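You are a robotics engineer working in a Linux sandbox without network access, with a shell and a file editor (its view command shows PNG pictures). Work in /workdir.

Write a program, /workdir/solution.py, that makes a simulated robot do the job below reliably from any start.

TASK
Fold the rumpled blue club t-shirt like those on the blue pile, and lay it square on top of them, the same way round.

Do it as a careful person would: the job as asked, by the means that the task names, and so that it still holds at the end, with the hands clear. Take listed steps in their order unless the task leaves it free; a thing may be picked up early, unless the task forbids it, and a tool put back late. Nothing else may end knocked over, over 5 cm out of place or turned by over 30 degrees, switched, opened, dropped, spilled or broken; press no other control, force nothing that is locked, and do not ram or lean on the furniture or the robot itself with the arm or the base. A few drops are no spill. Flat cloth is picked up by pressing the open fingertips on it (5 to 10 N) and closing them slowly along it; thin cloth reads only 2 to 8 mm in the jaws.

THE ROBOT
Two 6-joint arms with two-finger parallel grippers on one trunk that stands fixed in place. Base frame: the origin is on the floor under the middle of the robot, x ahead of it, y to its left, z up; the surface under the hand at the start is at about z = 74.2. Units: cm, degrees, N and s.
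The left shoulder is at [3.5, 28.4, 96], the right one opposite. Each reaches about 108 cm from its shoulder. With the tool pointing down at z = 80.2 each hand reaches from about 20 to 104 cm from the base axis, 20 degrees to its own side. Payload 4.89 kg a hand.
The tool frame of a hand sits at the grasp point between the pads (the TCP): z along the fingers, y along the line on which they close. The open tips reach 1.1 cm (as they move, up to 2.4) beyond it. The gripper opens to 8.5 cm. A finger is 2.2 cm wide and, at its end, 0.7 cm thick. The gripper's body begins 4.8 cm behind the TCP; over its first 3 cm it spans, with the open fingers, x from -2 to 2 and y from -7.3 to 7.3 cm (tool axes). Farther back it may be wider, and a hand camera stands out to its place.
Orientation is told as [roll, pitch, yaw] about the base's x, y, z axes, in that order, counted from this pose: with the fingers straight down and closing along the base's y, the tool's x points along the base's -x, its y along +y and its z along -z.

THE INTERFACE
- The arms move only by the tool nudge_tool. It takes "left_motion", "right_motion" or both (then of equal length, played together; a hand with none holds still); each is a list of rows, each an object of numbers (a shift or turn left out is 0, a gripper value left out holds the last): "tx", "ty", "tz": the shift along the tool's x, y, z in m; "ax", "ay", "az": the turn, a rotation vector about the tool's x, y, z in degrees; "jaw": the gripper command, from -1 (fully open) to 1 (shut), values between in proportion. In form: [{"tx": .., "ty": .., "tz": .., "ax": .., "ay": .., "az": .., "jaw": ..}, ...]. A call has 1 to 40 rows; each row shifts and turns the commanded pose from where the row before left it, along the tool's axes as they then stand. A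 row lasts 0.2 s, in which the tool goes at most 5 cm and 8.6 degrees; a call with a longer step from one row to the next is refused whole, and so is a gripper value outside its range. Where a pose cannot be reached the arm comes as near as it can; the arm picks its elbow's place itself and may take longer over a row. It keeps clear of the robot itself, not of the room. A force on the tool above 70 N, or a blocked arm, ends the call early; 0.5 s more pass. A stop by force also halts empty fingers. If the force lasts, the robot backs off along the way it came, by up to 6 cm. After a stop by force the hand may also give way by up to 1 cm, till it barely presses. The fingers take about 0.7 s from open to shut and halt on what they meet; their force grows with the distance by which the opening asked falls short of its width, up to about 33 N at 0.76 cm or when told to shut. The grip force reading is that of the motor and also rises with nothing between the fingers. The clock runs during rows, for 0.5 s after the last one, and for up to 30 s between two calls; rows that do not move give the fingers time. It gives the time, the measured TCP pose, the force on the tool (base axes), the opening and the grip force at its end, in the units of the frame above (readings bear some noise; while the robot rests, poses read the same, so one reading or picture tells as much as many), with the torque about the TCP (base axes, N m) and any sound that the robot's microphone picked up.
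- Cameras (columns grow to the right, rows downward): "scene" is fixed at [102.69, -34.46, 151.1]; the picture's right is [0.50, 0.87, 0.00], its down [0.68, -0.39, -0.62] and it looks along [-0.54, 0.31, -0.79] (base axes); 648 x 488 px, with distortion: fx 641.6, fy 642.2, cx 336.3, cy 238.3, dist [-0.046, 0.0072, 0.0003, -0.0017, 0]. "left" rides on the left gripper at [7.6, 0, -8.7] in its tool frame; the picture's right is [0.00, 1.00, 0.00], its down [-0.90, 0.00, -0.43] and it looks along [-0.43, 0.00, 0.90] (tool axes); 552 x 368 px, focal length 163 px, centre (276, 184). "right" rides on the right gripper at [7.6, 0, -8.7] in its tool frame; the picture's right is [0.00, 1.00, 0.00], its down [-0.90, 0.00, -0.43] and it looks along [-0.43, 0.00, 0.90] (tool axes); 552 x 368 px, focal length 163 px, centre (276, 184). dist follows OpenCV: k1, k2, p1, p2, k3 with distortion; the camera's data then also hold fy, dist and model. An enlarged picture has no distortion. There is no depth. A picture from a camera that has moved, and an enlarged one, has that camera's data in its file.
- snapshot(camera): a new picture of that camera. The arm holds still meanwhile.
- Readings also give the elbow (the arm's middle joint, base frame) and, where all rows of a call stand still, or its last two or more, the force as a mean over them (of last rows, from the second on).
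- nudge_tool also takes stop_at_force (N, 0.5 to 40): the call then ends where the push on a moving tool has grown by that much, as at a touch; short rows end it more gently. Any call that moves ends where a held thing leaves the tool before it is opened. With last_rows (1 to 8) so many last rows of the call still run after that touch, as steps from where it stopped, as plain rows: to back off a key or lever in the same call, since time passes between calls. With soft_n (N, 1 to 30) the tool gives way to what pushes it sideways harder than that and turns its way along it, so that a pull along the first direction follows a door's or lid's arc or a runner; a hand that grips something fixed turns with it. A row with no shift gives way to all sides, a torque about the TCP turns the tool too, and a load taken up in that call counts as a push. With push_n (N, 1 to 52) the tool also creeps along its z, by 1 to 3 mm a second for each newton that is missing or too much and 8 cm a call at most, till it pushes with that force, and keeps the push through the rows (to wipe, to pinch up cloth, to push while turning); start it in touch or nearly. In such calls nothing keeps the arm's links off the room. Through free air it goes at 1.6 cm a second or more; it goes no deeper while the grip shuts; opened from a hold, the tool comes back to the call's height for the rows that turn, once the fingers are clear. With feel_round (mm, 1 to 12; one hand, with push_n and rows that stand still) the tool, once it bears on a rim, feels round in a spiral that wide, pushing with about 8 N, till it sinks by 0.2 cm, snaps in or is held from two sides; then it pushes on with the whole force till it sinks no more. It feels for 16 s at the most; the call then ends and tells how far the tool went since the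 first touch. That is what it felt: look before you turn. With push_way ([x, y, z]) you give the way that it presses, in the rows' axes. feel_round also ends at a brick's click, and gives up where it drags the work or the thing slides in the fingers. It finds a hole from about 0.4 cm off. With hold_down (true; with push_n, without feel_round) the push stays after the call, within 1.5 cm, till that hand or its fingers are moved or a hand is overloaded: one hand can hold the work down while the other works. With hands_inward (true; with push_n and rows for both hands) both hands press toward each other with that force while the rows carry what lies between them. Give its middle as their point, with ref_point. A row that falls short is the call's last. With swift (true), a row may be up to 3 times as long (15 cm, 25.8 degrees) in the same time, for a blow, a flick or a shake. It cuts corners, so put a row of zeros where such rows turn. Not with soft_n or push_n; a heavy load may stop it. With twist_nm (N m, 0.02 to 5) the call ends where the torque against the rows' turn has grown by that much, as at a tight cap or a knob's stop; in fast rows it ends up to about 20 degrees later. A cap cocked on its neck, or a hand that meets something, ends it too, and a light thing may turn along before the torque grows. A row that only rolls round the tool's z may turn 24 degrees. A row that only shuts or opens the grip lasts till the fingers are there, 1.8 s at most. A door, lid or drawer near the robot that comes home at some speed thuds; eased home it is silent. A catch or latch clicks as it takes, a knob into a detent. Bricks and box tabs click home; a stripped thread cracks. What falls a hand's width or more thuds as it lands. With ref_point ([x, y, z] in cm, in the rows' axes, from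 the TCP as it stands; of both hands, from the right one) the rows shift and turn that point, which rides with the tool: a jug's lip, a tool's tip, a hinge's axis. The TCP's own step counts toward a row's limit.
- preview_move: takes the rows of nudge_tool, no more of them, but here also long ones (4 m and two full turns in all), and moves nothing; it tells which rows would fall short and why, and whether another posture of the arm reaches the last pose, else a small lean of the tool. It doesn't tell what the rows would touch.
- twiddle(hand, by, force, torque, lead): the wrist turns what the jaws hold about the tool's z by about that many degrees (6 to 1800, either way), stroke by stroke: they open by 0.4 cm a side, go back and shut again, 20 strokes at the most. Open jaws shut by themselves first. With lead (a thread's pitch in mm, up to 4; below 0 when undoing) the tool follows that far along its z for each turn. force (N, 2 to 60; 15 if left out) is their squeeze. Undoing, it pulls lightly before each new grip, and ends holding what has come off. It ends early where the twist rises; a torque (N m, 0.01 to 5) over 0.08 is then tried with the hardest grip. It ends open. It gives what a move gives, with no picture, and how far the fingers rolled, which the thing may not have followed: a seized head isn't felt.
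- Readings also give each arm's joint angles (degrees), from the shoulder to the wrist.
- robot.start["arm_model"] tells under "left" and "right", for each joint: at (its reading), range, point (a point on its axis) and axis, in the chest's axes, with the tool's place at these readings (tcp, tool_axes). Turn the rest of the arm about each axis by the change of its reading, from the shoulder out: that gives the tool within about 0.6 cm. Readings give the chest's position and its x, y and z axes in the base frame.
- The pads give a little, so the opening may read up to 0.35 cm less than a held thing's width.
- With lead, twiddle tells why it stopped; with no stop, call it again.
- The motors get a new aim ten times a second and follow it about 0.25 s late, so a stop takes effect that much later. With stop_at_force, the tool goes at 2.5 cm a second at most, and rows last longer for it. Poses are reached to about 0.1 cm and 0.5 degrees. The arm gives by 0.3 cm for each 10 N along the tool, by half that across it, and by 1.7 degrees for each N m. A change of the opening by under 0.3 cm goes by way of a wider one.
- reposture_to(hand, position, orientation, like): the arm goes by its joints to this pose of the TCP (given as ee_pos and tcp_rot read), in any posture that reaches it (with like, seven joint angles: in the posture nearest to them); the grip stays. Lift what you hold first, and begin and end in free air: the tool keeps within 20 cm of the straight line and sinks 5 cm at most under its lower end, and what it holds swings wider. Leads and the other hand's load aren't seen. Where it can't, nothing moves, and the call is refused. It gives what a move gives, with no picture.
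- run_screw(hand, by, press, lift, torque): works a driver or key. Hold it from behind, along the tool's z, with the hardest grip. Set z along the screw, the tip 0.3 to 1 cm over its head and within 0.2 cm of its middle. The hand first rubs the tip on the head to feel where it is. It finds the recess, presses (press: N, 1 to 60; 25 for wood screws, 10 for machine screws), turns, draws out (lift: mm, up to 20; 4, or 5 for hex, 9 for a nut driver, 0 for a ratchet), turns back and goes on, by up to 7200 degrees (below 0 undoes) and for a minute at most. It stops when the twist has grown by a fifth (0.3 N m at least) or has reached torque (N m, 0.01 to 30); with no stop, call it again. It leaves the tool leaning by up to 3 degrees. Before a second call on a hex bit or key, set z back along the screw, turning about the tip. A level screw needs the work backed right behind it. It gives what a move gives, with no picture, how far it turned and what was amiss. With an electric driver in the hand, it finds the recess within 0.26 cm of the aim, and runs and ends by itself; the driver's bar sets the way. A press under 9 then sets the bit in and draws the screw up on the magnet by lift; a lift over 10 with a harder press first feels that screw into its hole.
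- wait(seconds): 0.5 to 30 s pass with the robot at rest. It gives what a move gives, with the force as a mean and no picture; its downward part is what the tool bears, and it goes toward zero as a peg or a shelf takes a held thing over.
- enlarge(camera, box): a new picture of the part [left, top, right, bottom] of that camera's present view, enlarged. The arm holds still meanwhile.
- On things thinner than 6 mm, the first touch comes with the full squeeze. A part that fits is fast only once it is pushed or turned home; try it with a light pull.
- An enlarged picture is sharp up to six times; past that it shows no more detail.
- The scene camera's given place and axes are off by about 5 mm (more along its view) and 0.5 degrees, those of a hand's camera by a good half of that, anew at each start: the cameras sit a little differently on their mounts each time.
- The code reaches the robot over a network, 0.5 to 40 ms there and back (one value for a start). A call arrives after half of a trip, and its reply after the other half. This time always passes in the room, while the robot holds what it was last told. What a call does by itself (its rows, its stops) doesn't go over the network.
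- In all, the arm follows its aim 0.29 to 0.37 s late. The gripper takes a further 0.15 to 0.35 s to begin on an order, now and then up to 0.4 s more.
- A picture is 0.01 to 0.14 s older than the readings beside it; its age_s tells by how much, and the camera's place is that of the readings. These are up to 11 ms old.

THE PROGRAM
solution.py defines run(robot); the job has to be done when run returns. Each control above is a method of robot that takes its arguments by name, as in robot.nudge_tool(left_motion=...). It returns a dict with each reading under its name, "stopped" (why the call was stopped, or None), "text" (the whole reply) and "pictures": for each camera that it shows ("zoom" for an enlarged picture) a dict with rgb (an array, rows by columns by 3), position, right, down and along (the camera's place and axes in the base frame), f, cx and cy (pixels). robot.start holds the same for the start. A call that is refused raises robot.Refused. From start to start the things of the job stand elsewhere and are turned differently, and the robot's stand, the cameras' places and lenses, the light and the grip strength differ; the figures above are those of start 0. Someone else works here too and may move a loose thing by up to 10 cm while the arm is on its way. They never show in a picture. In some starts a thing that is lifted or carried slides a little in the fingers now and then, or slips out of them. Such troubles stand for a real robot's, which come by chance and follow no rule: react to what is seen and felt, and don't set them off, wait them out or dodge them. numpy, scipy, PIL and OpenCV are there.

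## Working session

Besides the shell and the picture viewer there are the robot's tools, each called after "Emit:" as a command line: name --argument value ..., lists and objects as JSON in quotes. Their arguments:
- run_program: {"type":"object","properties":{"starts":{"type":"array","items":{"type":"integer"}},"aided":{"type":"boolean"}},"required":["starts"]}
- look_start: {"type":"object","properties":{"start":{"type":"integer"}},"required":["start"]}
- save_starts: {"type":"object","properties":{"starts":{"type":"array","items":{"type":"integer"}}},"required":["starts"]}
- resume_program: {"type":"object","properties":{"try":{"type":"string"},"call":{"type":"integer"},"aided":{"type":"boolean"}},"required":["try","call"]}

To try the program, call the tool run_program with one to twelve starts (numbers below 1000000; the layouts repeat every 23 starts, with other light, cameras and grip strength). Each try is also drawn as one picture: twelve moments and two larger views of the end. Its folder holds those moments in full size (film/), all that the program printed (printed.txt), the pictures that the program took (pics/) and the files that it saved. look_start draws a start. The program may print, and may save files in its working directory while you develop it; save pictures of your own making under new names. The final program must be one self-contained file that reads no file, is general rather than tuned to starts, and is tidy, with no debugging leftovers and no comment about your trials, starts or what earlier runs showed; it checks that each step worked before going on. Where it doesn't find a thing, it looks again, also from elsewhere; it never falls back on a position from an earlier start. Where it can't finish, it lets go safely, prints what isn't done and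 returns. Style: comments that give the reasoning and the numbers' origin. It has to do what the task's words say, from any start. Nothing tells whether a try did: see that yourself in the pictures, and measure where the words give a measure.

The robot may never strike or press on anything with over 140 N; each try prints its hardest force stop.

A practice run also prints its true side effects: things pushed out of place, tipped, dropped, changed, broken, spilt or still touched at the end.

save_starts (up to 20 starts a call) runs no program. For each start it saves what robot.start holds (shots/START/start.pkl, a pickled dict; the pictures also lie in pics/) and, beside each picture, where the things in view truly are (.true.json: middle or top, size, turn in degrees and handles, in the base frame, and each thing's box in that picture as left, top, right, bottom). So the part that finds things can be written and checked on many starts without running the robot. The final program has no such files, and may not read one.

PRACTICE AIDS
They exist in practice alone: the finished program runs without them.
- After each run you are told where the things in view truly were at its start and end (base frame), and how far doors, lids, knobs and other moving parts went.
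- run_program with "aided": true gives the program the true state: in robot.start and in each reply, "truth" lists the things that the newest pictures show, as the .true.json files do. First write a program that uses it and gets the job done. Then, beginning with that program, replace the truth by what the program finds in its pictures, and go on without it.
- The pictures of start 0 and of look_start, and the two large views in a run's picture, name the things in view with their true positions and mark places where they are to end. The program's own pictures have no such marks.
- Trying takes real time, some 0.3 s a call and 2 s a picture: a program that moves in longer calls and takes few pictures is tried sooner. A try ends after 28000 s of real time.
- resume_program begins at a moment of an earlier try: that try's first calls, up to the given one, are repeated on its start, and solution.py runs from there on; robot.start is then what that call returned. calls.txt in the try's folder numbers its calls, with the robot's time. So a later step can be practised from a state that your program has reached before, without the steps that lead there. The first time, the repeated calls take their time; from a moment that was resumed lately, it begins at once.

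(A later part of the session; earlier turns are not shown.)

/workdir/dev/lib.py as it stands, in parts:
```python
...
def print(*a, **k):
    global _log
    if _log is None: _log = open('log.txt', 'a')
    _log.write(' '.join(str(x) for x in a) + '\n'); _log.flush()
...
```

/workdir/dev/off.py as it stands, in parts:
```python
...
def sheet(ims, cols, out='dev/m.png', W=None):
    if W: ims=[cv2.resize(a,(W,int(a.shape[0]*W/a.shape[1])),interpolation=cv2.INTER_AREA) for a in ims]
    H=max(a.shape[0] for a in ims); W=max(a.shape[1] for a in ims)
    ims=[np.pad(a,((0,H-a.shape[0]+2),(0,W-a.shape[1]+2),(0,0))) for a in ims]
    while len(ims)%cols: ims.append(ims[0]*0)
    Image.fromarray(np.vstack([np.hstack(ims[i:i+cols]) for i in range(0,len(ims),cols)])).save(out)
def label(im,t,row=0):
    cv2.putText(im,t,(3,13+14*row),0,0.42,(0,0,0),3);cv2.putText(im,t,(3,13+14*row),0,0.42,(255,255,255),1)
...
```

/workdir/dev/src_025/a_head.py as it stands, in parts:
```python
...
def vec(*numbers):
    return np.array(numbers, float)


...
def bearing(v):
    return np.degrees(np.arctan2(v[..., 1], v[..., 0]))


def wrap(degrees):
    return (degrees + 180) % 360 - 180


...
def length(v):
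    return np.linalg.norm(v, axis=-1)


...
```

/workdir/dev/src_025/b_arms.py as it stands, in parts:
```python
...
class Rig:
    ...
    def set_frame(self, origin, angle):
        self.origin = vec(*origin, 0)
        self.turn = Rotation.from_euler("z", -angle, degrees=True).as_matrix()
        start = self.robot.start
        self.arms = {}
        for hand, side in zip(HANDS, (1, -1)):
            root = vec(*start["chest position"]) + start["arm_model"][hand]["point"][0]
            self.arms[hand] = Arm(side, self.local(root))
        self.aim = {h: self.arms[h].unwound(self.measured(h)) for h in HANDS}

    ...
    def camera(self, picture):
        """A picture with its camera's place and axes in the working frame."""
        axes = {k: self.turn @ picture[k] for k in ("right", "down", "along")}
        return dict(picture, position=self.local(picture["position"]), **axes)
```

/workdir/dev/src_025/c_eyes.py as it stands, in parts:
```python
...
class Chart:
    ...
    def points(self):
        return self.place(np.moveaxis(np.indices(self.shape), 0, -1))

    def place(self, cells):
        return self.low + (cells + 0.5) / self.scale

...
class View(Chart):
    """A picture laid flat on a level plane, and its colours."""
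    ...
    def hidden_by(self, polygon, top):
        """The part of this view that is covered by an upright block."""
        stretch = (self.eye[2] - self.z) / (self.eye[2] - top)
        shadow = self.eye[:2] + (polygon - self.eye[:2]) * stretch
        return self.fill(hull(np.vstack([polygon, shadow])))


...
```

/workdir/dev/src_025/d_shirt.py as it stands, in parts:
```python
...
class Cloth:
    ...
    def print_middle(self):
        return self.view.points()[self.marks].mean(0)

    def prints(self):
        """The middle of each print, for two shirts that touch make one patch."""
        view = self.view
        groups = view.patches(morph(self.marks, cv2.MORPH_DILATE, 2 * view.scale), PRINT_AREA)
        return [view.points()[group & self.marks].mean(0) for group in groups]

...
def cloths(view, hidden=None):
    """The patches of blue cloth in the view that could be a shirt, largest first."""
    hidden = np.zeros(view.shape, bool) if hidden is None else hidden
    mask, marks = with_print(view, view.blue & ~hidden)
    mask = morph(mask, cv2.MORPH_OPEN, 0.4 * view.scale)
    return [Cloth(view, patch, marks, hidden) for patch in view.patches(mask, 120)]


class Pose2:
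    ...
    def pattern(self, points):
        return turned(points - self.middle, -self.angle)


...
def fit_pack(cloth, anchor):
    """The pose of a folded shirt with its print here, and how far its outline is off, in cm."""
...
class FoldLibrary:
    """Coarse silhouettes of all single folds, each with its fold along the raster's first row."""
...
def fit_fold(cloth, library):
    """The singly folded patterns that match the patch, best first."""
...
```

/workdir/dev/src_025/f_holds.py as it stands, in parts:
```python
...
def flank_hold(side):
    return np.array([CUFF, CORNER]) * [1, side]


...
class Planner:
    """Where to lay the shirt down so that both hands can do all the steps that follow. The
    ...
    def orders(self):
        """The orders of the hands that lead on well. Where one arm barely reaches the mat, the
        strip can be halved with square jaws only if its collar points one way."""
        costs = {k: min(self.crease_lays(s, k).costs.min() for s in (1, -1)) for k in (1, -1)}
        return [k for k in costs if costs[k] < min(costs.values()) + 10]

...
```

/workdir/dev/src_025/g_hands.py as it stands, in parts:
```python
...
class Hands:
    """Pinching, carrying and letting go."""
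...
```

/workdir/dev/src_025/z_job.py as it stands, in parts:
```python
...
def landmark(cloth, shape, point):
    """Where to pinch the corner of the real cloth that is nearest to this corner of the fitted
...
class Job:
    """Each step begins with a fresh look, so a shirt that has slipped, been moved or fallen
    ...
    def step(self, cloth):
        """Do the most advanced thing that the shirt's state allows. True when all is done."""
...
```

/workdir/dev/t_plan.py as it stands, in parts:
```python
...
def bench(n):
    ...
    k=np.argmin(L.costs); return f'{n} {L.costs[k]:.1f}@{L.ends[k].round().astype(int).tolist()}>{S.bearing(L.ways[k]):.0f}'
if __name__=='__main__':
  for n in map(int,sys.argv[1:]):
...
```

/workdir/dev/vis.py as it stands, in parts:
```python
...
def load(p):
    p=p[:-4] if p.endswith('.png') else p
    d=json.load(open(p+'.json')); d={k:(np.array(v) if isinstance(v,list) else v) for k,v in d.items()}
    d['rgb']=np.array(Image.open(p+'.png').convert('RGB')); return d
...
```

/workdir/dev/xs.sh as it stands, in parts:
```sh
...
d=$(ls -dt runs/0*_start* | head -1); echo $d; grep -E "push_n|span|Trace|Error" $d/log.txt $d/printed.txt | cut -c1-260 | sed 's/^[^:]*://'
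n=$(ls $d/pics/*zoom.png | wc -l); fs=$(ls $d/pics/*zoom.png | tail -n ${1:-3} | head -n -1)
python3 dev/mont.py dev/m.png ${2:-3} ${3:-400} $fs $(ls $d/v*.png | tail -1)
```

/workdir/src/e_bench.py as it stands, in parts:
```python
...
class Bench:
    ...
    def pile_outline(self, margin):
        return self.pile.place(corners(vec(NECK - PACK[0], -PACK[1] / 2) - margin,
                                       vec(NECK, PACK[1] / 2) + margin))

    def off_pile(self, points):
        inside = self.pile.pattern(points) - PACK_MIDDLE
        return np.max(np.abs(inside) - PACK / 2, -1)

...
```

View /workdir/dev/m.png

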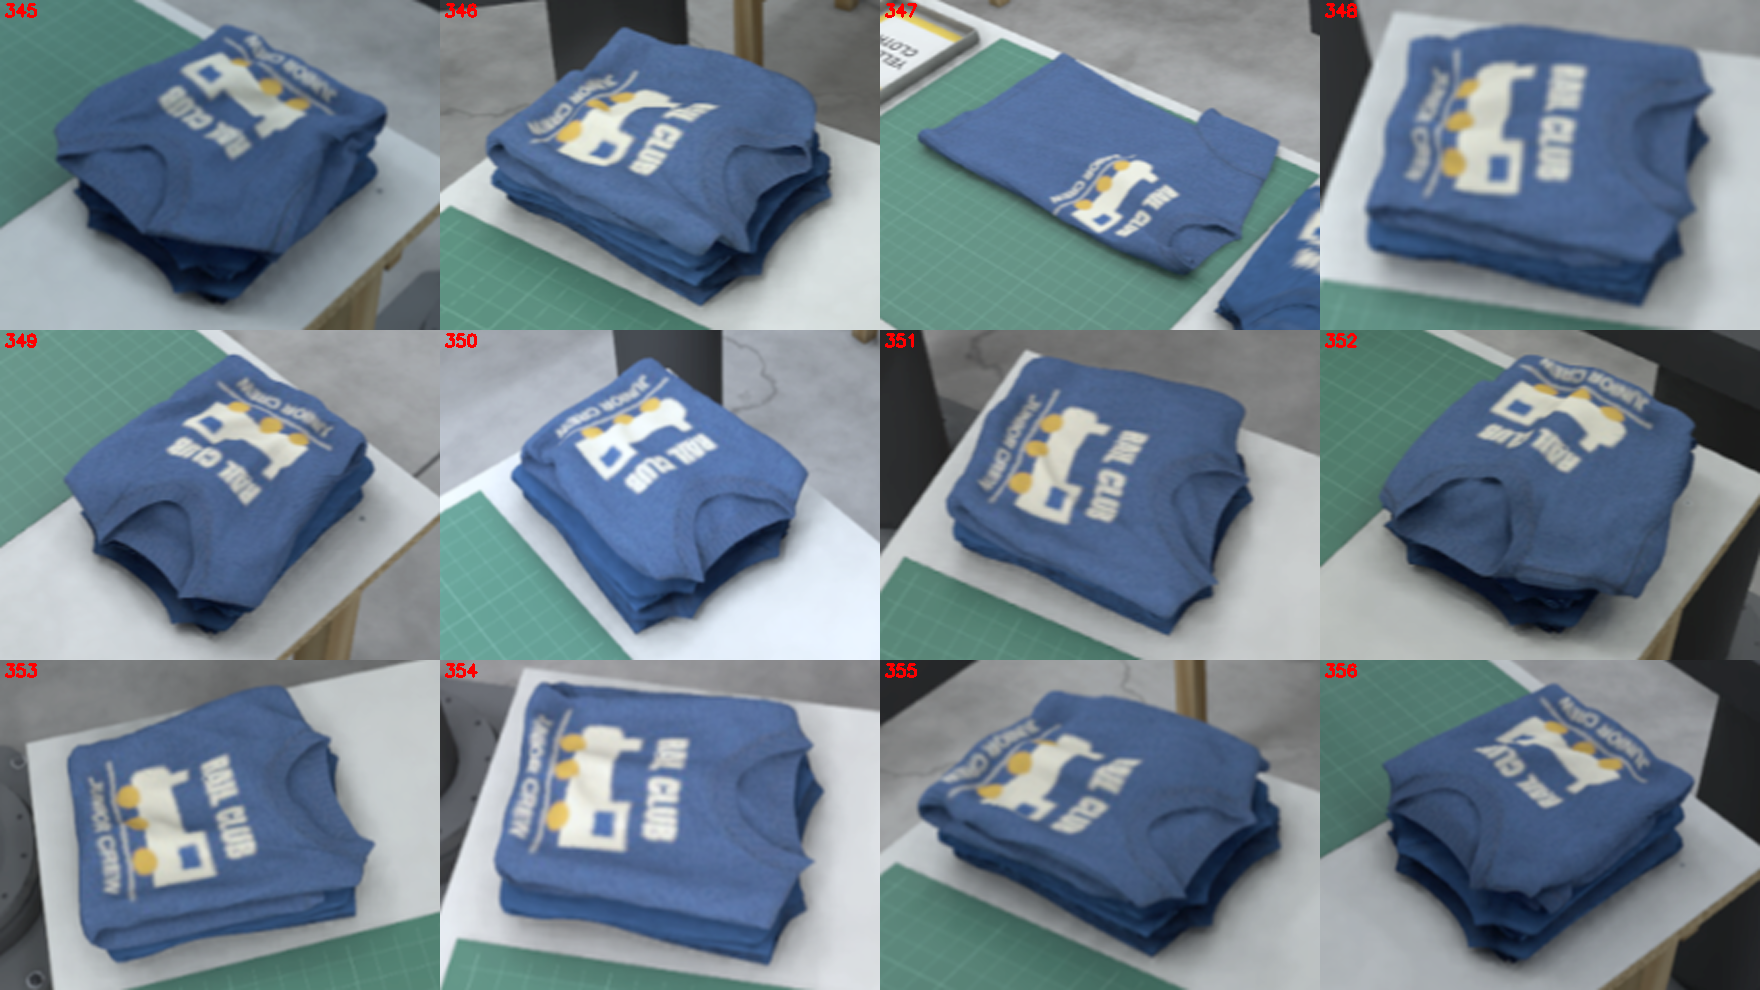

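```bash
cd /workdir && cat runs/025_start347/pics/994_zoom.json; echo; cat dev/off.py | head -20; cat > dev/replay.py <<'EOF'
# replay.py RUN START W COLS [lo hi] : the clean build's pictures laid flat
import sys; sys.path.insert(0,'/workdir/dev')
from t_plan import *
import json
def cams(run,s):
    b=bench(s%23); d=f'/workdir/runs/{run}_start{s}/pics'; out=[]
    for f in sorted(glob.glob(d+'/*zoom.png'),key=lambda f:int(f.rsplit('/',1)[1].split('_')[0])):
        j=json.load(open(f[:-3]+'json')); c={k:(np.array(v,float) if isinstance(v,list) else v) for k,v in j.items()}; c['rgb']=cv2.imread(f)[...,::-1].copy()
        out.append((int(f.rsplit('/',1)[1].split('_')[0]),b.rig.camera(c)))
    return b,out
def centre(c):
    h,w=c['rgb'].shape[:2]; r=c['along']+(w/2-c['cx'])/c['f']*c['right']+(h/2-c['cy'])/c['f']*c['down']; return (c['position']+r*(75-c['position'][2])/r[2])[:2]
if __name__=='__main__':
    run,s,W,C=sys.argv[1],*map(int,sys.argv[2:5]); lo,hi=map(int,sys.argv[5:7]) if len(sys.argv)>5 else (0,9999)
    b,cs=cams(run,s); T=[]; prev=False
    for i,(n,c) in enumerate(cs):
        pile=S.length(centre(c)-[13.3,10.1])<7; nxt=i+1<len(cs) and S.length(centre(cs[i+1][1])-[13.3,10.1])<7
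        if lo<=n<=hi and (not pile or (prev and nxt) or i==len(cs)-1):
            v=S.View(c,S.vec(-10,-60),S.vec(48,24),74.7,W/84); im=np.ascontiguousarray(v.rgb[::-1,::-1,::-1]); im=np.uint8(255*(im/255.)**.75)
            cv2.putText(im,str(n),(2,12),0,.4,(0,255,255),1); T.append(im)
        prev=pile
    while len(T)%C: T.append(T[0]*0)
    cv2.imwrite('/workdir/dev/m.png',np.vstack([np.hstack(T[i:i+C]) for i in range(0,len(T),C)]))
EOF
python3 dev/replay.py 025 347 215 9
```

```text
{"position": [59.32, -58.81, 139.51], "right": [0.0015, 1.0, 0.0016], "down": [0.8992, -0.002, 0.4376], "along": [0.4376, 0.0007, -0.8992], "f": 301.1, "cx": 284.3, "cy": 338.4, "age_s": 0.11}
import sys, os, glob, pickle, re, json, numpy as np, cv2
sys.path.insert(0,'/workdir'); os.chdir('/workdir')
import solution as S
from PIL import Image
S.dev=lambda *a: None
def view(f, **k):
    d=pickle.load(open(f,'rb')); d.update(k); return S.View(d['camera'], d['low'], d['high'], d['z'], d['scale'])
def px(v,p): c=v.cells(np.atleast_2d(p)); return np.int32(np.round(np.c_[v.shape[1]-1-c[:,1], v.shape[0]-1-c[:,0]]))
def img(v): return np.ascontiguousarray(v.rgb[::-1,::-1])
def sheet(ims, cols, out='dev/m.png', W=None):
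    if W: ims=[cv2.resize(a,(W,int(a.shape[0]*W/a.shape[1])),interpolation=cv2.INTER_AREA) for a in ims]
    H=max(a.shape[0] for a in ims); W=max(a.shape[1] for a in ims)
    ims=[np.pad(a,((0,H-a.shape[0]+2),(0,W-a.shape[1]+2),(0,0))) for a in ims]
    while len(ims)%cols: ims.append(ims[0]*0)
    Image.fromarray(np.vstack([np.hstack(ims[i:i+cols]) for i in range(0,len(ims),cols)])).save(out)
def label(im,t,row=0):
    cv2.putText(im,t,(3,13+14*row),0,0.42,(0,0,0),3);cv2.putText(im,t,(3,13+14*row),0,0.42,(255,255,255),1)
def draw_fold(im, v, f):
    E=S.PATTERN.edge; top=(f.beyond(E)>0)==f.flap_on_top
    for q,t in zip(px(v,f.where(E)),top): cv2.circle(im,tuple(q),1,(255,255,0) if t else (255,60,60),-1)
```

View /workdir/dev/m.png

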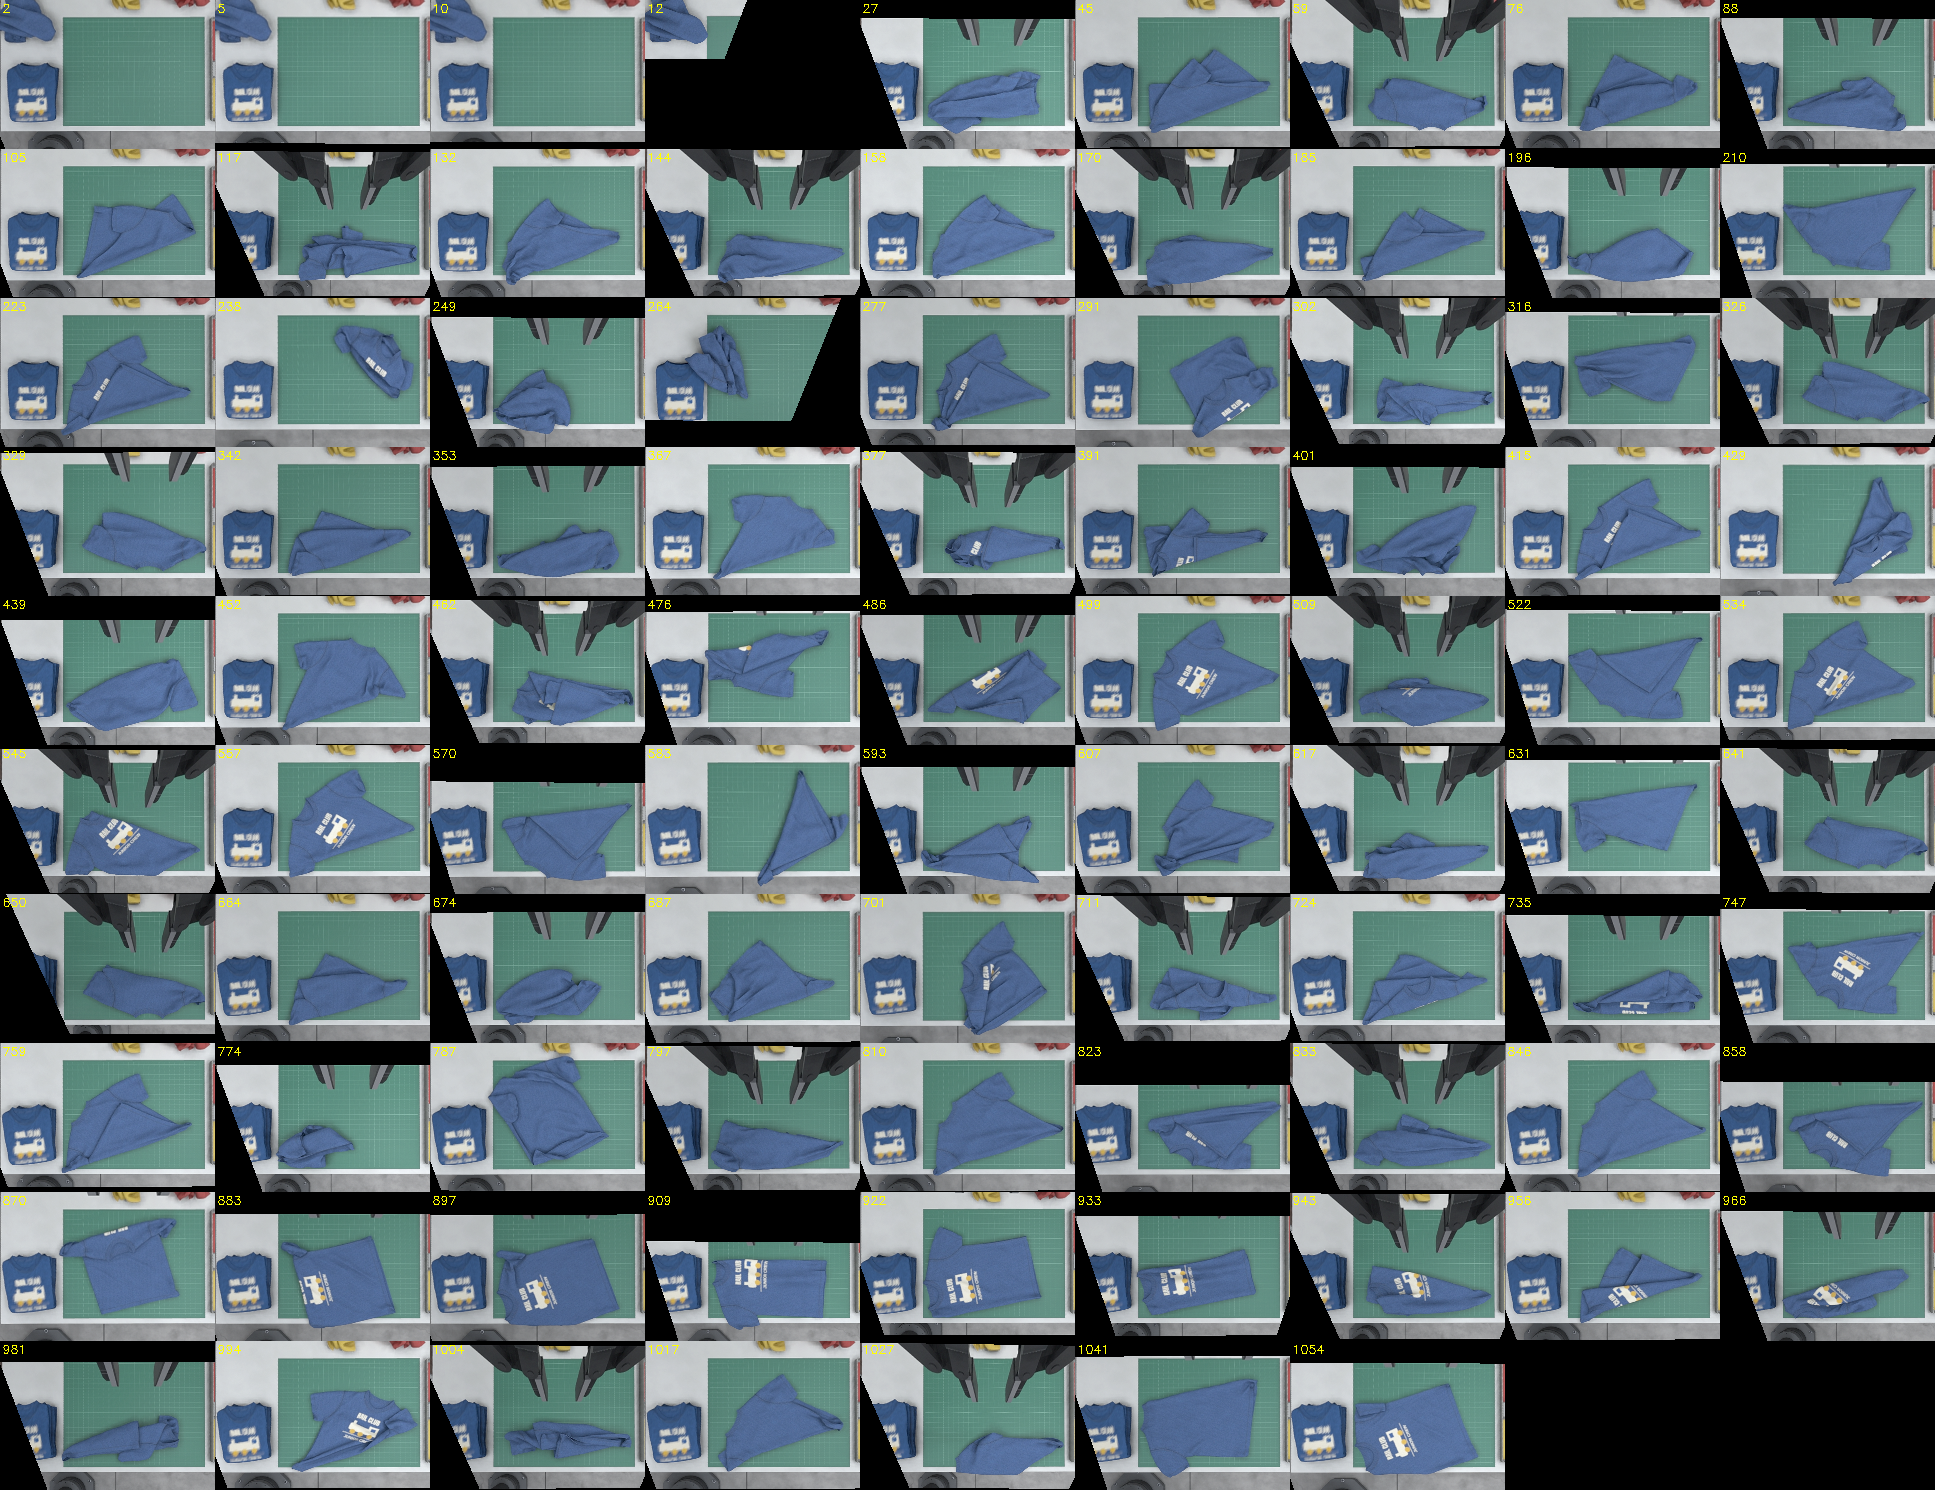

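```bash
cd /workdir && cat > /tmp/t.py <<'EOF'
import sys; sys.path.insert(0,'/workdir/dev')
from replay import *
s=int(sys.argv[1]); b,cs=cams('025',s); cs=dict(cs); P=S.Planner(b); lib=S.FoldLibrary()
class Go(Exception): pass
print('orders',P.orders())
for a in sys.argv[2:]:
    n=int(a.rstrip('e')); c=cs[n]; last=c['cy']+16*c['f']/163
    v=S.View(c,S.vec(-10,-60),S.vec(48,10),74.7,5,min(last,len(c['rgb'])-1))
    cl=S.cloths(v,v.hidden_by(b.pile_outline(1.0),S.PILE_TOP)|(v.points()[...,0]<.3-S.RIM))[0]
    j=S.Job.__new__(S.Job); j.bench=b; j.planner=P; j.rig=b.rig; j.hands=S.Hands(b.rig); j.library=lib; j.steps=['corner','ends']+['ends']*a.endswith('e'); j.tucked=(); j.chance=np.random.default_rng(0)
    f=S.fit_fold(cl,lib)[0]
    def begin(name,grips,o,ol):
        L=sys._getframe(1).f_locals; lay=L.get('lay')
        print(n,f'A{cl.area:.0f} fit {f.misfit:.2f}+{f.doubt:.1f}',[[ (S.landmark(cl,f,p)[0].round().tolist(),S.landmark(cl,f,p)[1]) for p in S.flank_hold(k)] for k in (1,-1)],'\n    ->',name,{h:g[:2].round().tolist() for h,g in grips.items()},lay and (lay.ends,S.bearing(lay.ways).round(),round(float(lay.costs))),flush=True); raise Go
    j.begin=begin
    try: j.step(cl)
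    except Go: pass
EOF
python3 /tmp/t.py 347 210 223e 277 415 499 522 534e 557 570e 687 747 759e 810 823e 846 858e; python3 - <<'EOF'
L=[l.split() for l in open('/workdir/runs/025_start347/calls.txt')]
print(L[:8])
import glob
pics=sorted(int(f.rsplit('/',1)[1].split('_')[0]) for f in glob.glob('/workdir/runs/025_start347/pics/*zoom.png'))
k=0; row=[]; t=0
for l in L:
    if len(l)<4: continue
    try: tt=float(l[1])
    except: continue
    if l[3]=='enlarge':
        if len(row)>3: print(pics[k],' '.join(row))
        k+=1; row=[]
    else: row.append(f'{tt-t:.1f}')
    t=tt
EOF
```

```text
orders [1]
210 A934 fit 0.48+0.0 [[([3.0, -41.0], 0), ([32.0, -51.0], 0)], [([22.0, -4.0], 0), ([10.0, -34.0], 2)]] 
    -> ends {'left': [25.0, -3.0], 'right': [32.0, -51.0]} (array([  7.5, -27. ]), np.float64(-160.0), 1)
223 A881 fit 0.55+0.0 [[([-0.0, -4.0], 0), ([23.0, -24.0], 1)], [([32.0, -29.0], 0), ([12.0, -48.0], 0)]] 
    -> flank {'left': [-0.0, -4.0], 'right': [23.0, -24.0]} (array([  4.5, -33. ]), np.float64(-150.0), 33)
277 A811 fit 1.08+0.0 [[([-0.0, -6.0], 0), ([23.0, -27.0], 1)], [([32.0, -28.0], 0), ([10.0, -48.0], 0)]] 
    -> flank {'left': [-0.0, -6.0], 'right': [23.0, -27.0]} (array([  4.5, -33. ]), np.float64(-150.0), 33)
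415 A894 fit 0.72+0.1 [[([-0.0, -6.0], 0), ([25.0, -24.0], 1)], [([34.0, -32.0], 0), ([14.0, -51.0], 0)]] 
    -> flank {'left': [-0.0, -6.0], 'right': [25.0, -24.0]} (array([  4.5, -33. ]), np.float64(-150.0), 33)
499 A1047 fit 0.36+0.0 [[([-1.0, -9.0], 0), ([24.0, -28.0], 2)], [([37.0, -30.0], 0), ([17.0, -54.0], 0)]] 
    -> ends {'left': [-0.0, -9.0], 'right': [17.0, -54.0]} (array([ 21. , -28.5]), np.float64(10.0), 4)
522 A1010 fit 0.71+0.0 [[([2.0, -44.0], 0), ([31.0, -51.0], 0)], [([23.0, -3.0], 0), ([10.0, -32.0], 2)]] 
    -> ends {'left': [24.0, -3.0], 'right': [31.0, -51.0]} (array([  9., -27.]), np.float64(-160.0), 1)
534 A1034 fit 0.39+0.0 [[([-1.0, -4.0], 0), ([24.0, -25.0], 2)], [([36.0, -29.0], 0), ([14.0, -50.0], 0)]] 
    -> corner {'right': [14.0, -50.0]} None
557 A1005 fit 0.37+0.0 [[([-1.0, -7.0], 0), ([26.0, -26.0], 2)], [([37.0, -30.0], 0), ([16.0, -52.0], 0)]] 
    -> ends {'left': [-0.0, -7.0], 'right': [16.0, -52.0]} (array([ 21., -27.]), np.float64(10.0), 4)
570 A885 fit 0.33+0.0 [[([-1.0, -43.0], 0), ([24.0, -52.0], 0)], [([17.0, -6.0], 0), ([4.0, -34.0], 1)]] 
    -> flank {'left': [18.0, -6.0], 'right': [4.0, -34.0]} (array([  4.5, -33. ]), np.float64(-150.0), 33)
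687 A750 fit 1.01+0.0 [[([8.0, -3.0], 1), ([28.0, -21.0], 1)], [([28.0, -21.0], 2), ([13.0, -48.0], 0)]] 
    -> flank {'left': [8.0, -3.0], 'right': [28.0, -21.0]} (array([  4.5, -33. ]), np.float64(-150.0), 33)
747 A1001 fit 0.42+0.0 [[([3.0, -44.0], 0), ([32.0, -54.0], 0)], [([26.0, -5.0], 0), ([12.0, -34.0], 2)]] 
    -> ends {'left': [27.0, -5.0], 'right': [32.0, -54.0]} (array([ 10.5, -27. ]), np.float64(-160.0), 1)
759 A901 fit 0.61+0.0 [[([-1.0, -2.0], 0), ([25.0, -22.0], 1)], [([34.0, -29.0], 0), ([16.0, -49.0], 0)]] 
    -> flank {'left': [-1.0, -2.0], 'right': [25.0, -22.0]} (array([ 27., -21.]), np.float64(10.0), 26)
810 A967 fit 0.30+0.0 [[([-1.0, -7.0], 0), ([25.0, -27.0], 2)], [([35.0, -31.0], 0), ([15.0, -53.0], 0)]] 
    -> ends {'left': [-1.0, -7.0], 'right': [15.0, -54.0]} (array([ 19.5, -27. ]), np.float64(10.0), 3)
823 A817 fit 0.82+0.0 [[([15.0, -7.0], 0), ([0.0, -37.0], 2)], [([1.0, -43.0], 0), ([23.0, -54.0], 0)]] 
    -> corner {'right': [23.0, -54.0]} None
846 A967 fit 0.37+0.0 [[([0.0, -6.0], 0), ([25.0, -27.0], 2)], [([35.0, -30.0], 0), ([14.0, -52.0], 0)]] 
    -> ends {'left': [-0.0, -6.0], 'right': [14.0, -53.0]} (array([ 19.5, -28.5]), np.float64(10.0), 4)
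858 A863 fit 0.63+0.1 [[([-1.0, -40.0], 0), ([24.0, -53.0], 0)], [([16.0, -5.0], 0), ([3.0, -33.0], 1)]] 
    -> flank {'left': [16.0, -5.0], 'right': [3.0, -33.0]} (array([ 31.5, -18. ]), np.float64(20.0), 27)
[['1', '3.5', 's', 'nudge_tool'], ['2', '3.5', 's', 'enlarge'], ['3', '5.1', 's', 'nudge_tool'], ['4', '5.1', 's', 'enlarge'], ['5', '8.3', 's', 'nudge_tool'], ['6', '8.3', 's', 'enlarge'], ['7', '11.5', 's', 'nudge_tool'], ['8', '11.6', 's', 'enlarge']]
25 10.9 1.5 8.0 1.7 8.8 1.3 2.1 2.5
43 5.8 1.5 7.7 2.0 4.0 2.4 1.0 4.2 3.2 5.7
57 3.7 1.5 7.9 1.1 8.1 2.8 4.1
74 6.6 1.5 7.5 2.0 4.4 1.7 0.9 3.5 2.3 5.7
86 3.3 1.5 7.9 1.1 8.1 2.1 2.5
102 5.6 2.5 8.1 1.9 4.1 2.4 0.9 4.2 3.2 5.9
115 3.6 1.5 8.1 1.1 7.5 2.1 4.1
130 6.0 1.5 8.5 1.2 3.8 2.3 0.9 3.4 3.2 5.7
141 3.4 1.5 8.1 1.1 8.1 1.9 4.1
156 5.7 2.4 8.1 1.1 4.7 2.0 1.1 3.3 3.2 5.7
168 4.3 2.5 7.9 1.7 8.2 2.1 4.1
182 5.6 2.4 7.7 1.1 3.9 1.9 1.0 4.0 2.3 5.7
194 3.3 1.5 7.7 1.1 8.2 2.1 2.5
208 6.0 1.5 8.7 1.1 3.1 2.4 0.9 3.7 2.3 5.7
221 6.8 1.6 8.3 2.3 4.0 1.7 3.3 3.2 6.7
236 5.7 1.5 8.1 1.1 5.3 1.7 0.9 4.1 2.1 5.7
246 4.0 1.5 7.9 1.8 7.5 2.1 2.6
262 6.6 2.4 8.1 1.1 4.1 2.1 1.3 3.1 6.4 2.3 5.7
275 6.6 1.5 12.5 1.3 5.5 5.8 3.3 2.5 5.7
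289 6.6 1.5 8.1 1.7 5.3 2.2 1.9 4.1 2.2 5.7
300 4.1 1.5 8.1 1.8 7.5 2.1 4.1
314 5.9 2.4 3.9 1.3 3.1 2.1 0.9 4.0 2.3 5.7
324 4.1 1.5 7.5 1.1 7.1 2.3 4.1
340 6.5 2.4 7.9 1.1 3.9 1.7 1.0 3.4 2.3 5.7
351 3.2 1.5 7.9 1.1 8.1 2.1 2.6
365 5.8 1.5 8.3 1.1 3.7 2.5 1.0 3.4 2.4 5.7
375 4.2 1.5 3.5 1.2 7.2 2.2 4.2
389 8.2 1.5 8.3 1.1 3.9 2.2 0.9 3.3 2.3 5.7
399 3.2 1.5 7.9 1.2 8.1 1.9 2.5
413 6.9 2.4 8.5 1.2 3.7 2.1 0.9 4.2 2.4 6.6
427 6.7 1.5 8.1 1.7 5.5 1.7 0.9 4.2 2.2 5.7
437 4.1 1.5 8.3 1.1 7.6 1.9 2.5
450 6.8 2.4 8.5 1.1 4.8 1.6 3.4 2.3 5.8
460 3.7 1.5 8.1 1.8 7.1 2.3 4.1
474 6.7 2.5 8.1 1.3 3.1 2.7 0.9 3.4 2.5 5.7
484 3.2 1.5 7.7 1.8 8.7 2.2 3.3
497 6.1 1.5 7.7 1.3 4.1 1.5 3.3 2.3 5.8
507 3.7 1.5 7.5 1.8 8.7 1.9 4.2
520 6.7 2.4 7.7 1.1 3.5 2.0 4.3 3.2 5.8
532 6.1 1.5 8.1 1.3 3.5 1.7 3.3 2.3 5.7
543 3.6 1.5 3.5 1.1 8.1 2.3 4.1
555 5.9 2.4 8.7 1.1 3.9 1.3 4.2 2.3 6.7
568 6.2 1.5 8.3 2.0 3.3 1.7 3.3 2.0 5.8
581 6.7 1.5 8.5 1.8 4.7 2.0 1.0 4.1 2.1 5.7
591 4.0 1.5 7.5 1.1 7.2 1.9 2.5
605 5.7 2.4 8.1 1.3 3.7 2.3 0.9 3.4 2.4 5.9
615 4.2 1.5 7.9 1.2 8.7 1.9 4.2
629 5.7 1.5 8.1 1.1 4.0 2.1 1.1 3.7 3.0 5.7
639 4.1 1.5 7.9 1.1 7.1 1.9 4.2
648 6.6 2.4 4.7 2.2 2.3 5.8
662 7.2 1.5 4.5 1.4 3.9 2.2 0.9 3.5 2.3 5.8
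672 3.9 1.5 4.1 1.1 8.1 2.3 2.5
685 5.9 1.5 8.5 1.1 3.8 2.0 0.9 3.5 2.3 5.8
699 5.7 1.5 8.1 1.8 4.8 1.9 1.9 3.9 2.3 6.8
709 4.4 1.5 7.8 1.2 9.0 3.0 4.2
722 6.0 2.4 7.5 1.3 4.7 2.1 2.7 4.3 3.2 5.7
733 3.2 1.6 7.9 1.1 7.1 2.1 2.5
745 6.0 2.4 8.1 1.1 3.3 2.0 3.4 2.5 5.8
757 6.1 1.5 8.3 1.3 3.3 1.5 3.3 1.9 6.7
772 5.1 1.5 8.1 1.7 4.2 1.8 1.5 5.7 6.1 2.6 3.3
785 5.0 1.5 7.7 1.8 3.5 2.0 0.9 3.3 2.2 5.8
795 3.6 1.5 3.3 1.1 8.2 2.1 5.0
808 6.6 2.4 12.3 2.1 4.6 1.5 4.3 3.2 5.9
821 7.1 2.4 8.5 2.2 3.1 2.0 1.1 3.4 2.2 5.7
831 4.4 2.4 7.9 1.1 8.8 2.1 4.1
844 5.9 1.5 7.9 1.3 4.7 2.2 4.3 3.2 6.6
856 7.0 2.4 8.1 1.1 3.3 1.5 3.4 2.1 6.6
868 7.0 1.5 7.9 1.1 4.4 2.3 4.7 2.1 5.9
881 6.0 1.5 8.3 1.1 4.3 2.9 1.0 4.9 2.1 6.6
895 5.9 1.5 8.3 1.3 4.1 1.9 0.9 3.9 2.1 5.7
907 5.9 1.4 8.0 1.7 3.3 1.0 3.9 2.1 5.9
920 6.0 1.5 8.5 1.1 4.5 1.5 1.8 3.7 2.1 5.7
930 5.7 1.5 4.8 1.2 3.5 2.1 5.7
941 3.2 1.5 7.7 1.1 8.1 2.1 4.1
954 6.7 2.5 8.1 1.1 3.8 2.4 0.9 3.3 2.3 5.8
964 3.9 1.5 4.1 1.1 8.2 1.9 2.5
978 5.9 2.4 7.9 1.8 3.7 2.5 1.5 5.7 5.9 2.1 3.3
992 4.9 1.5 8.1 1.1 3.9 2.5 0.9 3.3 2.3 5.7
1002 3.5 1.5 8.3 1.1 7.2 2.1 4.3
1015 5.8 1.5 8.3 1.1 4.1 1.9 1.0 4.2 3.3 6.6
1025 4.1 1.5 8.1 1.1 9.7 2.1 4.1
1039 6.7 1.5 8.5 1.3 3.5 2.2 0.9 4.0 2.1 5.7
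1052 5.9 1.5 8.1 1.3 3.1 2.2 1.5 4.1 2.1 5.7
```

```bash
cd /workdir && cat > /tmp/t.py <<'EOF'
import sys; sys.path.insert(0,'/workdir/dev')
from replay import *
T=[]
for s in range(345,357):
    b,cs=cams('025',s); piles=[]
    def flat(c,lo,hi,z): return S.View(c,lo,hi,z,6,min(c['cy']+16*c['f']/163,len(c['rgb'])-1))
    lo,hi=S.vec(-7,-10),S.vec(34,31)
    for n,c in cs[:-1]:
        if S.length(centre(c)-[13.3,10.1])<7:
            v=flat(c,lo,hi,S.PILE_TOP-1.8); f=[S.fit_pack(cl,m) for cl in S.cloths(v) for m in cl.prints()]
            f=[x for x in f if x[1]<.5 and abs(S.wrap(x[0].angle))<30]
            if f: piles.append((n,f[0][0]))
    first,last=piles[0][1],piles[-1][1]; mid=lambda p:p.place(S.PACK_MIDDLE)
    text=f'pile moved {S.length(mid(last)-mid(first)):.1f} cm {S.wrap(last.angle-first.angle):.0f} deg (pic {piles[-1][0]}/{cs[-1][0]})'
    if s!=347:
        v=flat(cs[-1][1],lo,hi,S.PILE_TOP+1.5); cl=S.cloths(v)[0]; p,_=S.fit_pack(cl,cl.print_middle()); b.pile=last; q=p.pattern(cl.points)
        text+=f' | shirt off {S.length(mid(p)-mid(last)):.1f} cm, turn {S.wrap(p.angle-last.angle):.1f}, size {np.ptp(np.percentile(q,[.5,99.5],axis=0),axis=0).round(1)}, area {cl.area:.0f}, overhang {np.mean(b.off_pile(cl.points)>2)*cl.area:.1f}'
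        im=img(v); cv2.polylines(im,[px(v,b.pile_outline(0))],True,(255,255,0),1); label(im,str(s)); T.append(im)
    print(s,text,flush=True)
sheet(T,6,'dev/m1.png',300)
EOF
python3 /tmp/t.py; python3 - <<'EOF'
import subprocess,cv2,numpy as np
ims=[]
for s in (349,350,351):
    subprocess.run(f'python3 dev/replay.py 025 {s} 150 13',shell=True,cwd='/workdir'); im=cv2.imread('/workdir/dev/m.png'); cv2.putText(im,str(s),(60,60),0,.9,(0,0,255),2); ims+= [im,im[:8]*0+255]
cv2.imwrite('/workdir/dev/m.png',np.vstack(ims))
EOF
```

```text
345 pile moved 0.2 cm -0 deg (pic 119/130) | shirt off 0.6 cm, turn -2.6, size [21.6 21.9], area 431, overhang 1.6
346 pile moved 0.1 cm 0 deg (pic 138/149) | shirt off 0.4 cm, turn -1.4, size [20.8 20.5], area 390, overhang 1.5
347 pile moved 1.2 cm 7 deg (pic 1052/1054)
348 pile moved 0.0 cm 0 deg (pic 133/173) | shirt off 1.0 cm, turn 0.5, size [20.5 17.4], area 349, overhang 0.0
349 pile moved 1.2 cm 5 deg (pic 647/692) | shirt off 0.8 cm, turn -0.8, size [20.9 19.4], area 384, overhang 0.0
350 pile moved 1.1 cm 1 deg (pic 310/320) | shirt off 0.9 cm, turn 2.0, size [21.2 18.1], area 379, overhang 0.0
351 pile moved 1.2 cm 7 deg (pic 469/486) | shirt off 0.2 cm, turn -5.8, size [21.4 20.8], area 414, overhang 0.0
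352 pile moved 0.1 cm -0 deg (pic 107/118) | shirt off 0.7 cm, turn 1.5, size [22.1 20.5], area 420, overhang 3.8
353 pile moved 0.0 cm -0 deg (pic 94/105) | shirt off 0.9 cm, turn -0.2, size [21.6 19.2], area 389, overhang 0.0
354 pile moved 0.4 cm 1 deg (pic 151/190) | shirt off 1.4 cm, turn 1.4, size [21.4 19.5], area 401, overhang 1.0
355 pile moved 0.0 cm 0 deg (pic 136/146) | shirt off 0.5 cm, turn -0.5, size [21.5 20.3], area 414, overhang 0.0
356 pile moved 0.1 cm -0 deg (pic 92/103) | shirt off 1.0 cm, turn 0.1, size [20.8 20.1], area 405, overhang 0.0
```

View /workdir/dev/m1.png

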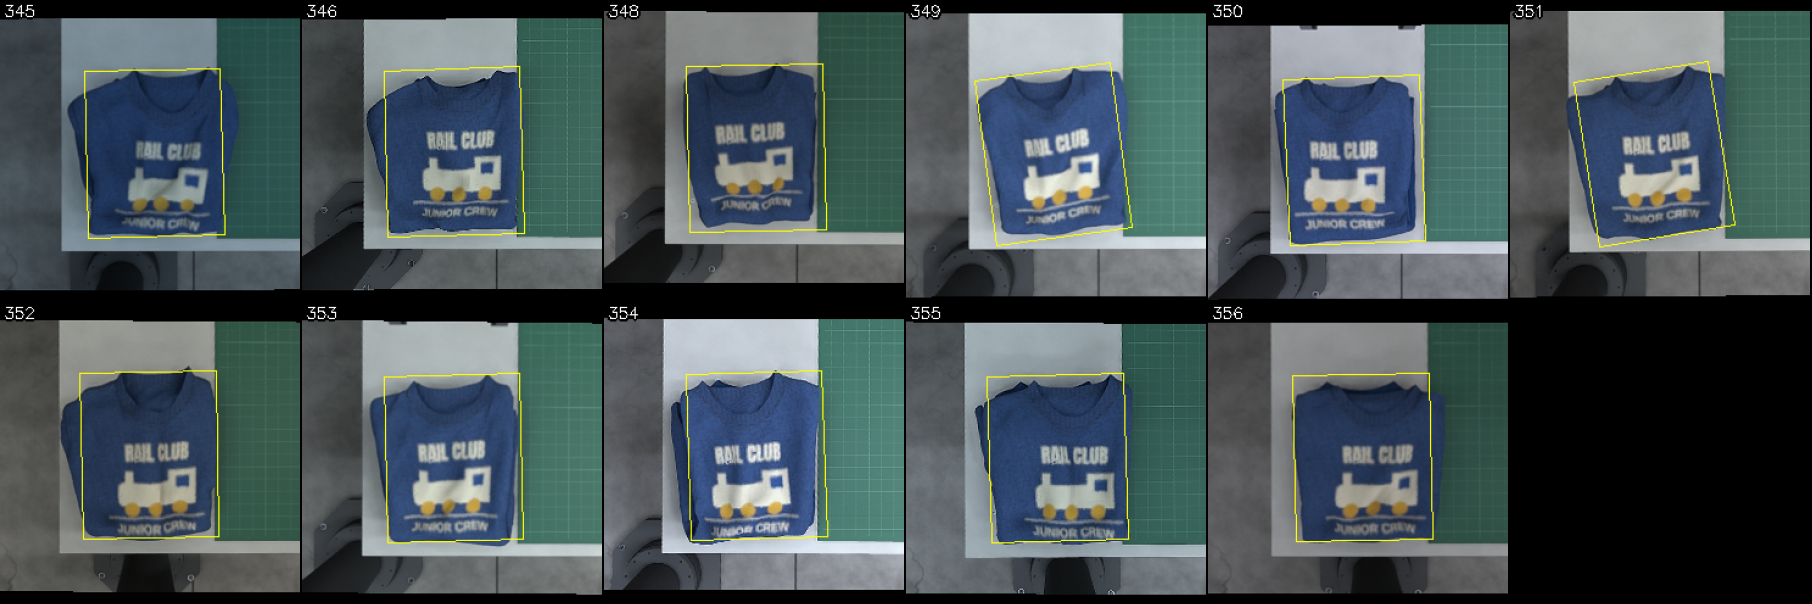

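View /workdir/dev/m.png

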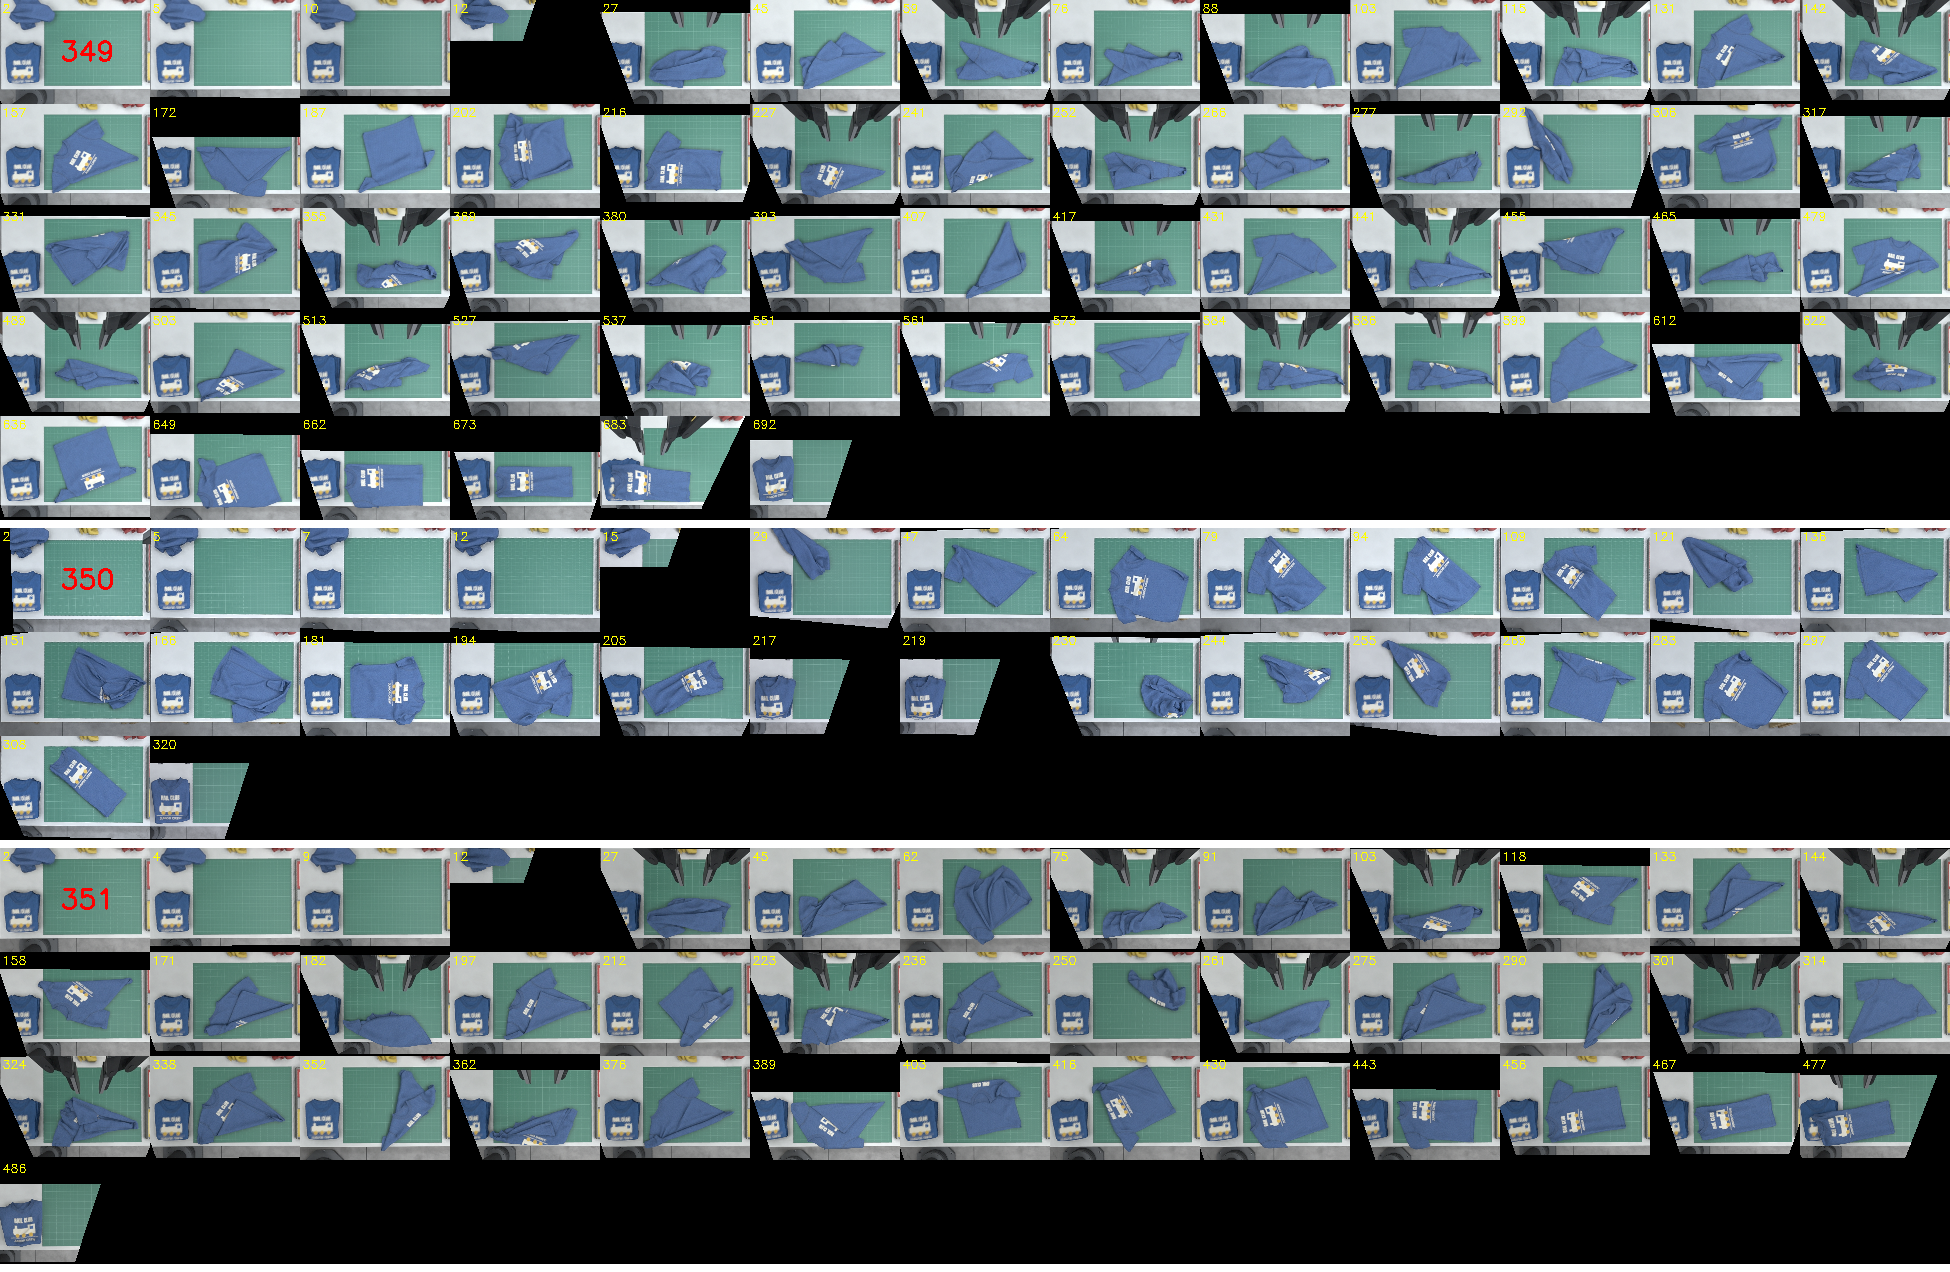

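```bash
cd /workdir && md5sum solution.py runs/025_start345/solution.py runs/025_start356/solution.py && grep -cE "DEV|pickle|open\(|imwrite" solution.py; python3 -m py_compile solution.py && echo compiles; cat runs/025_start*/printed.txt
```

```text
08d97cc5b3fa62ddd0744b9c7b6cd3f6  solution.py
08d97cc5b3fa62ddd0744b9c7b6cd3f6  runs/025_start345/solution.py
08d97cc5b3fa62ddd0744b9c7b6cd3f6  runs/025_start356/solution.py
0
compiles
The shirt is not folded and stacked: the shirt would not lie as it should
```

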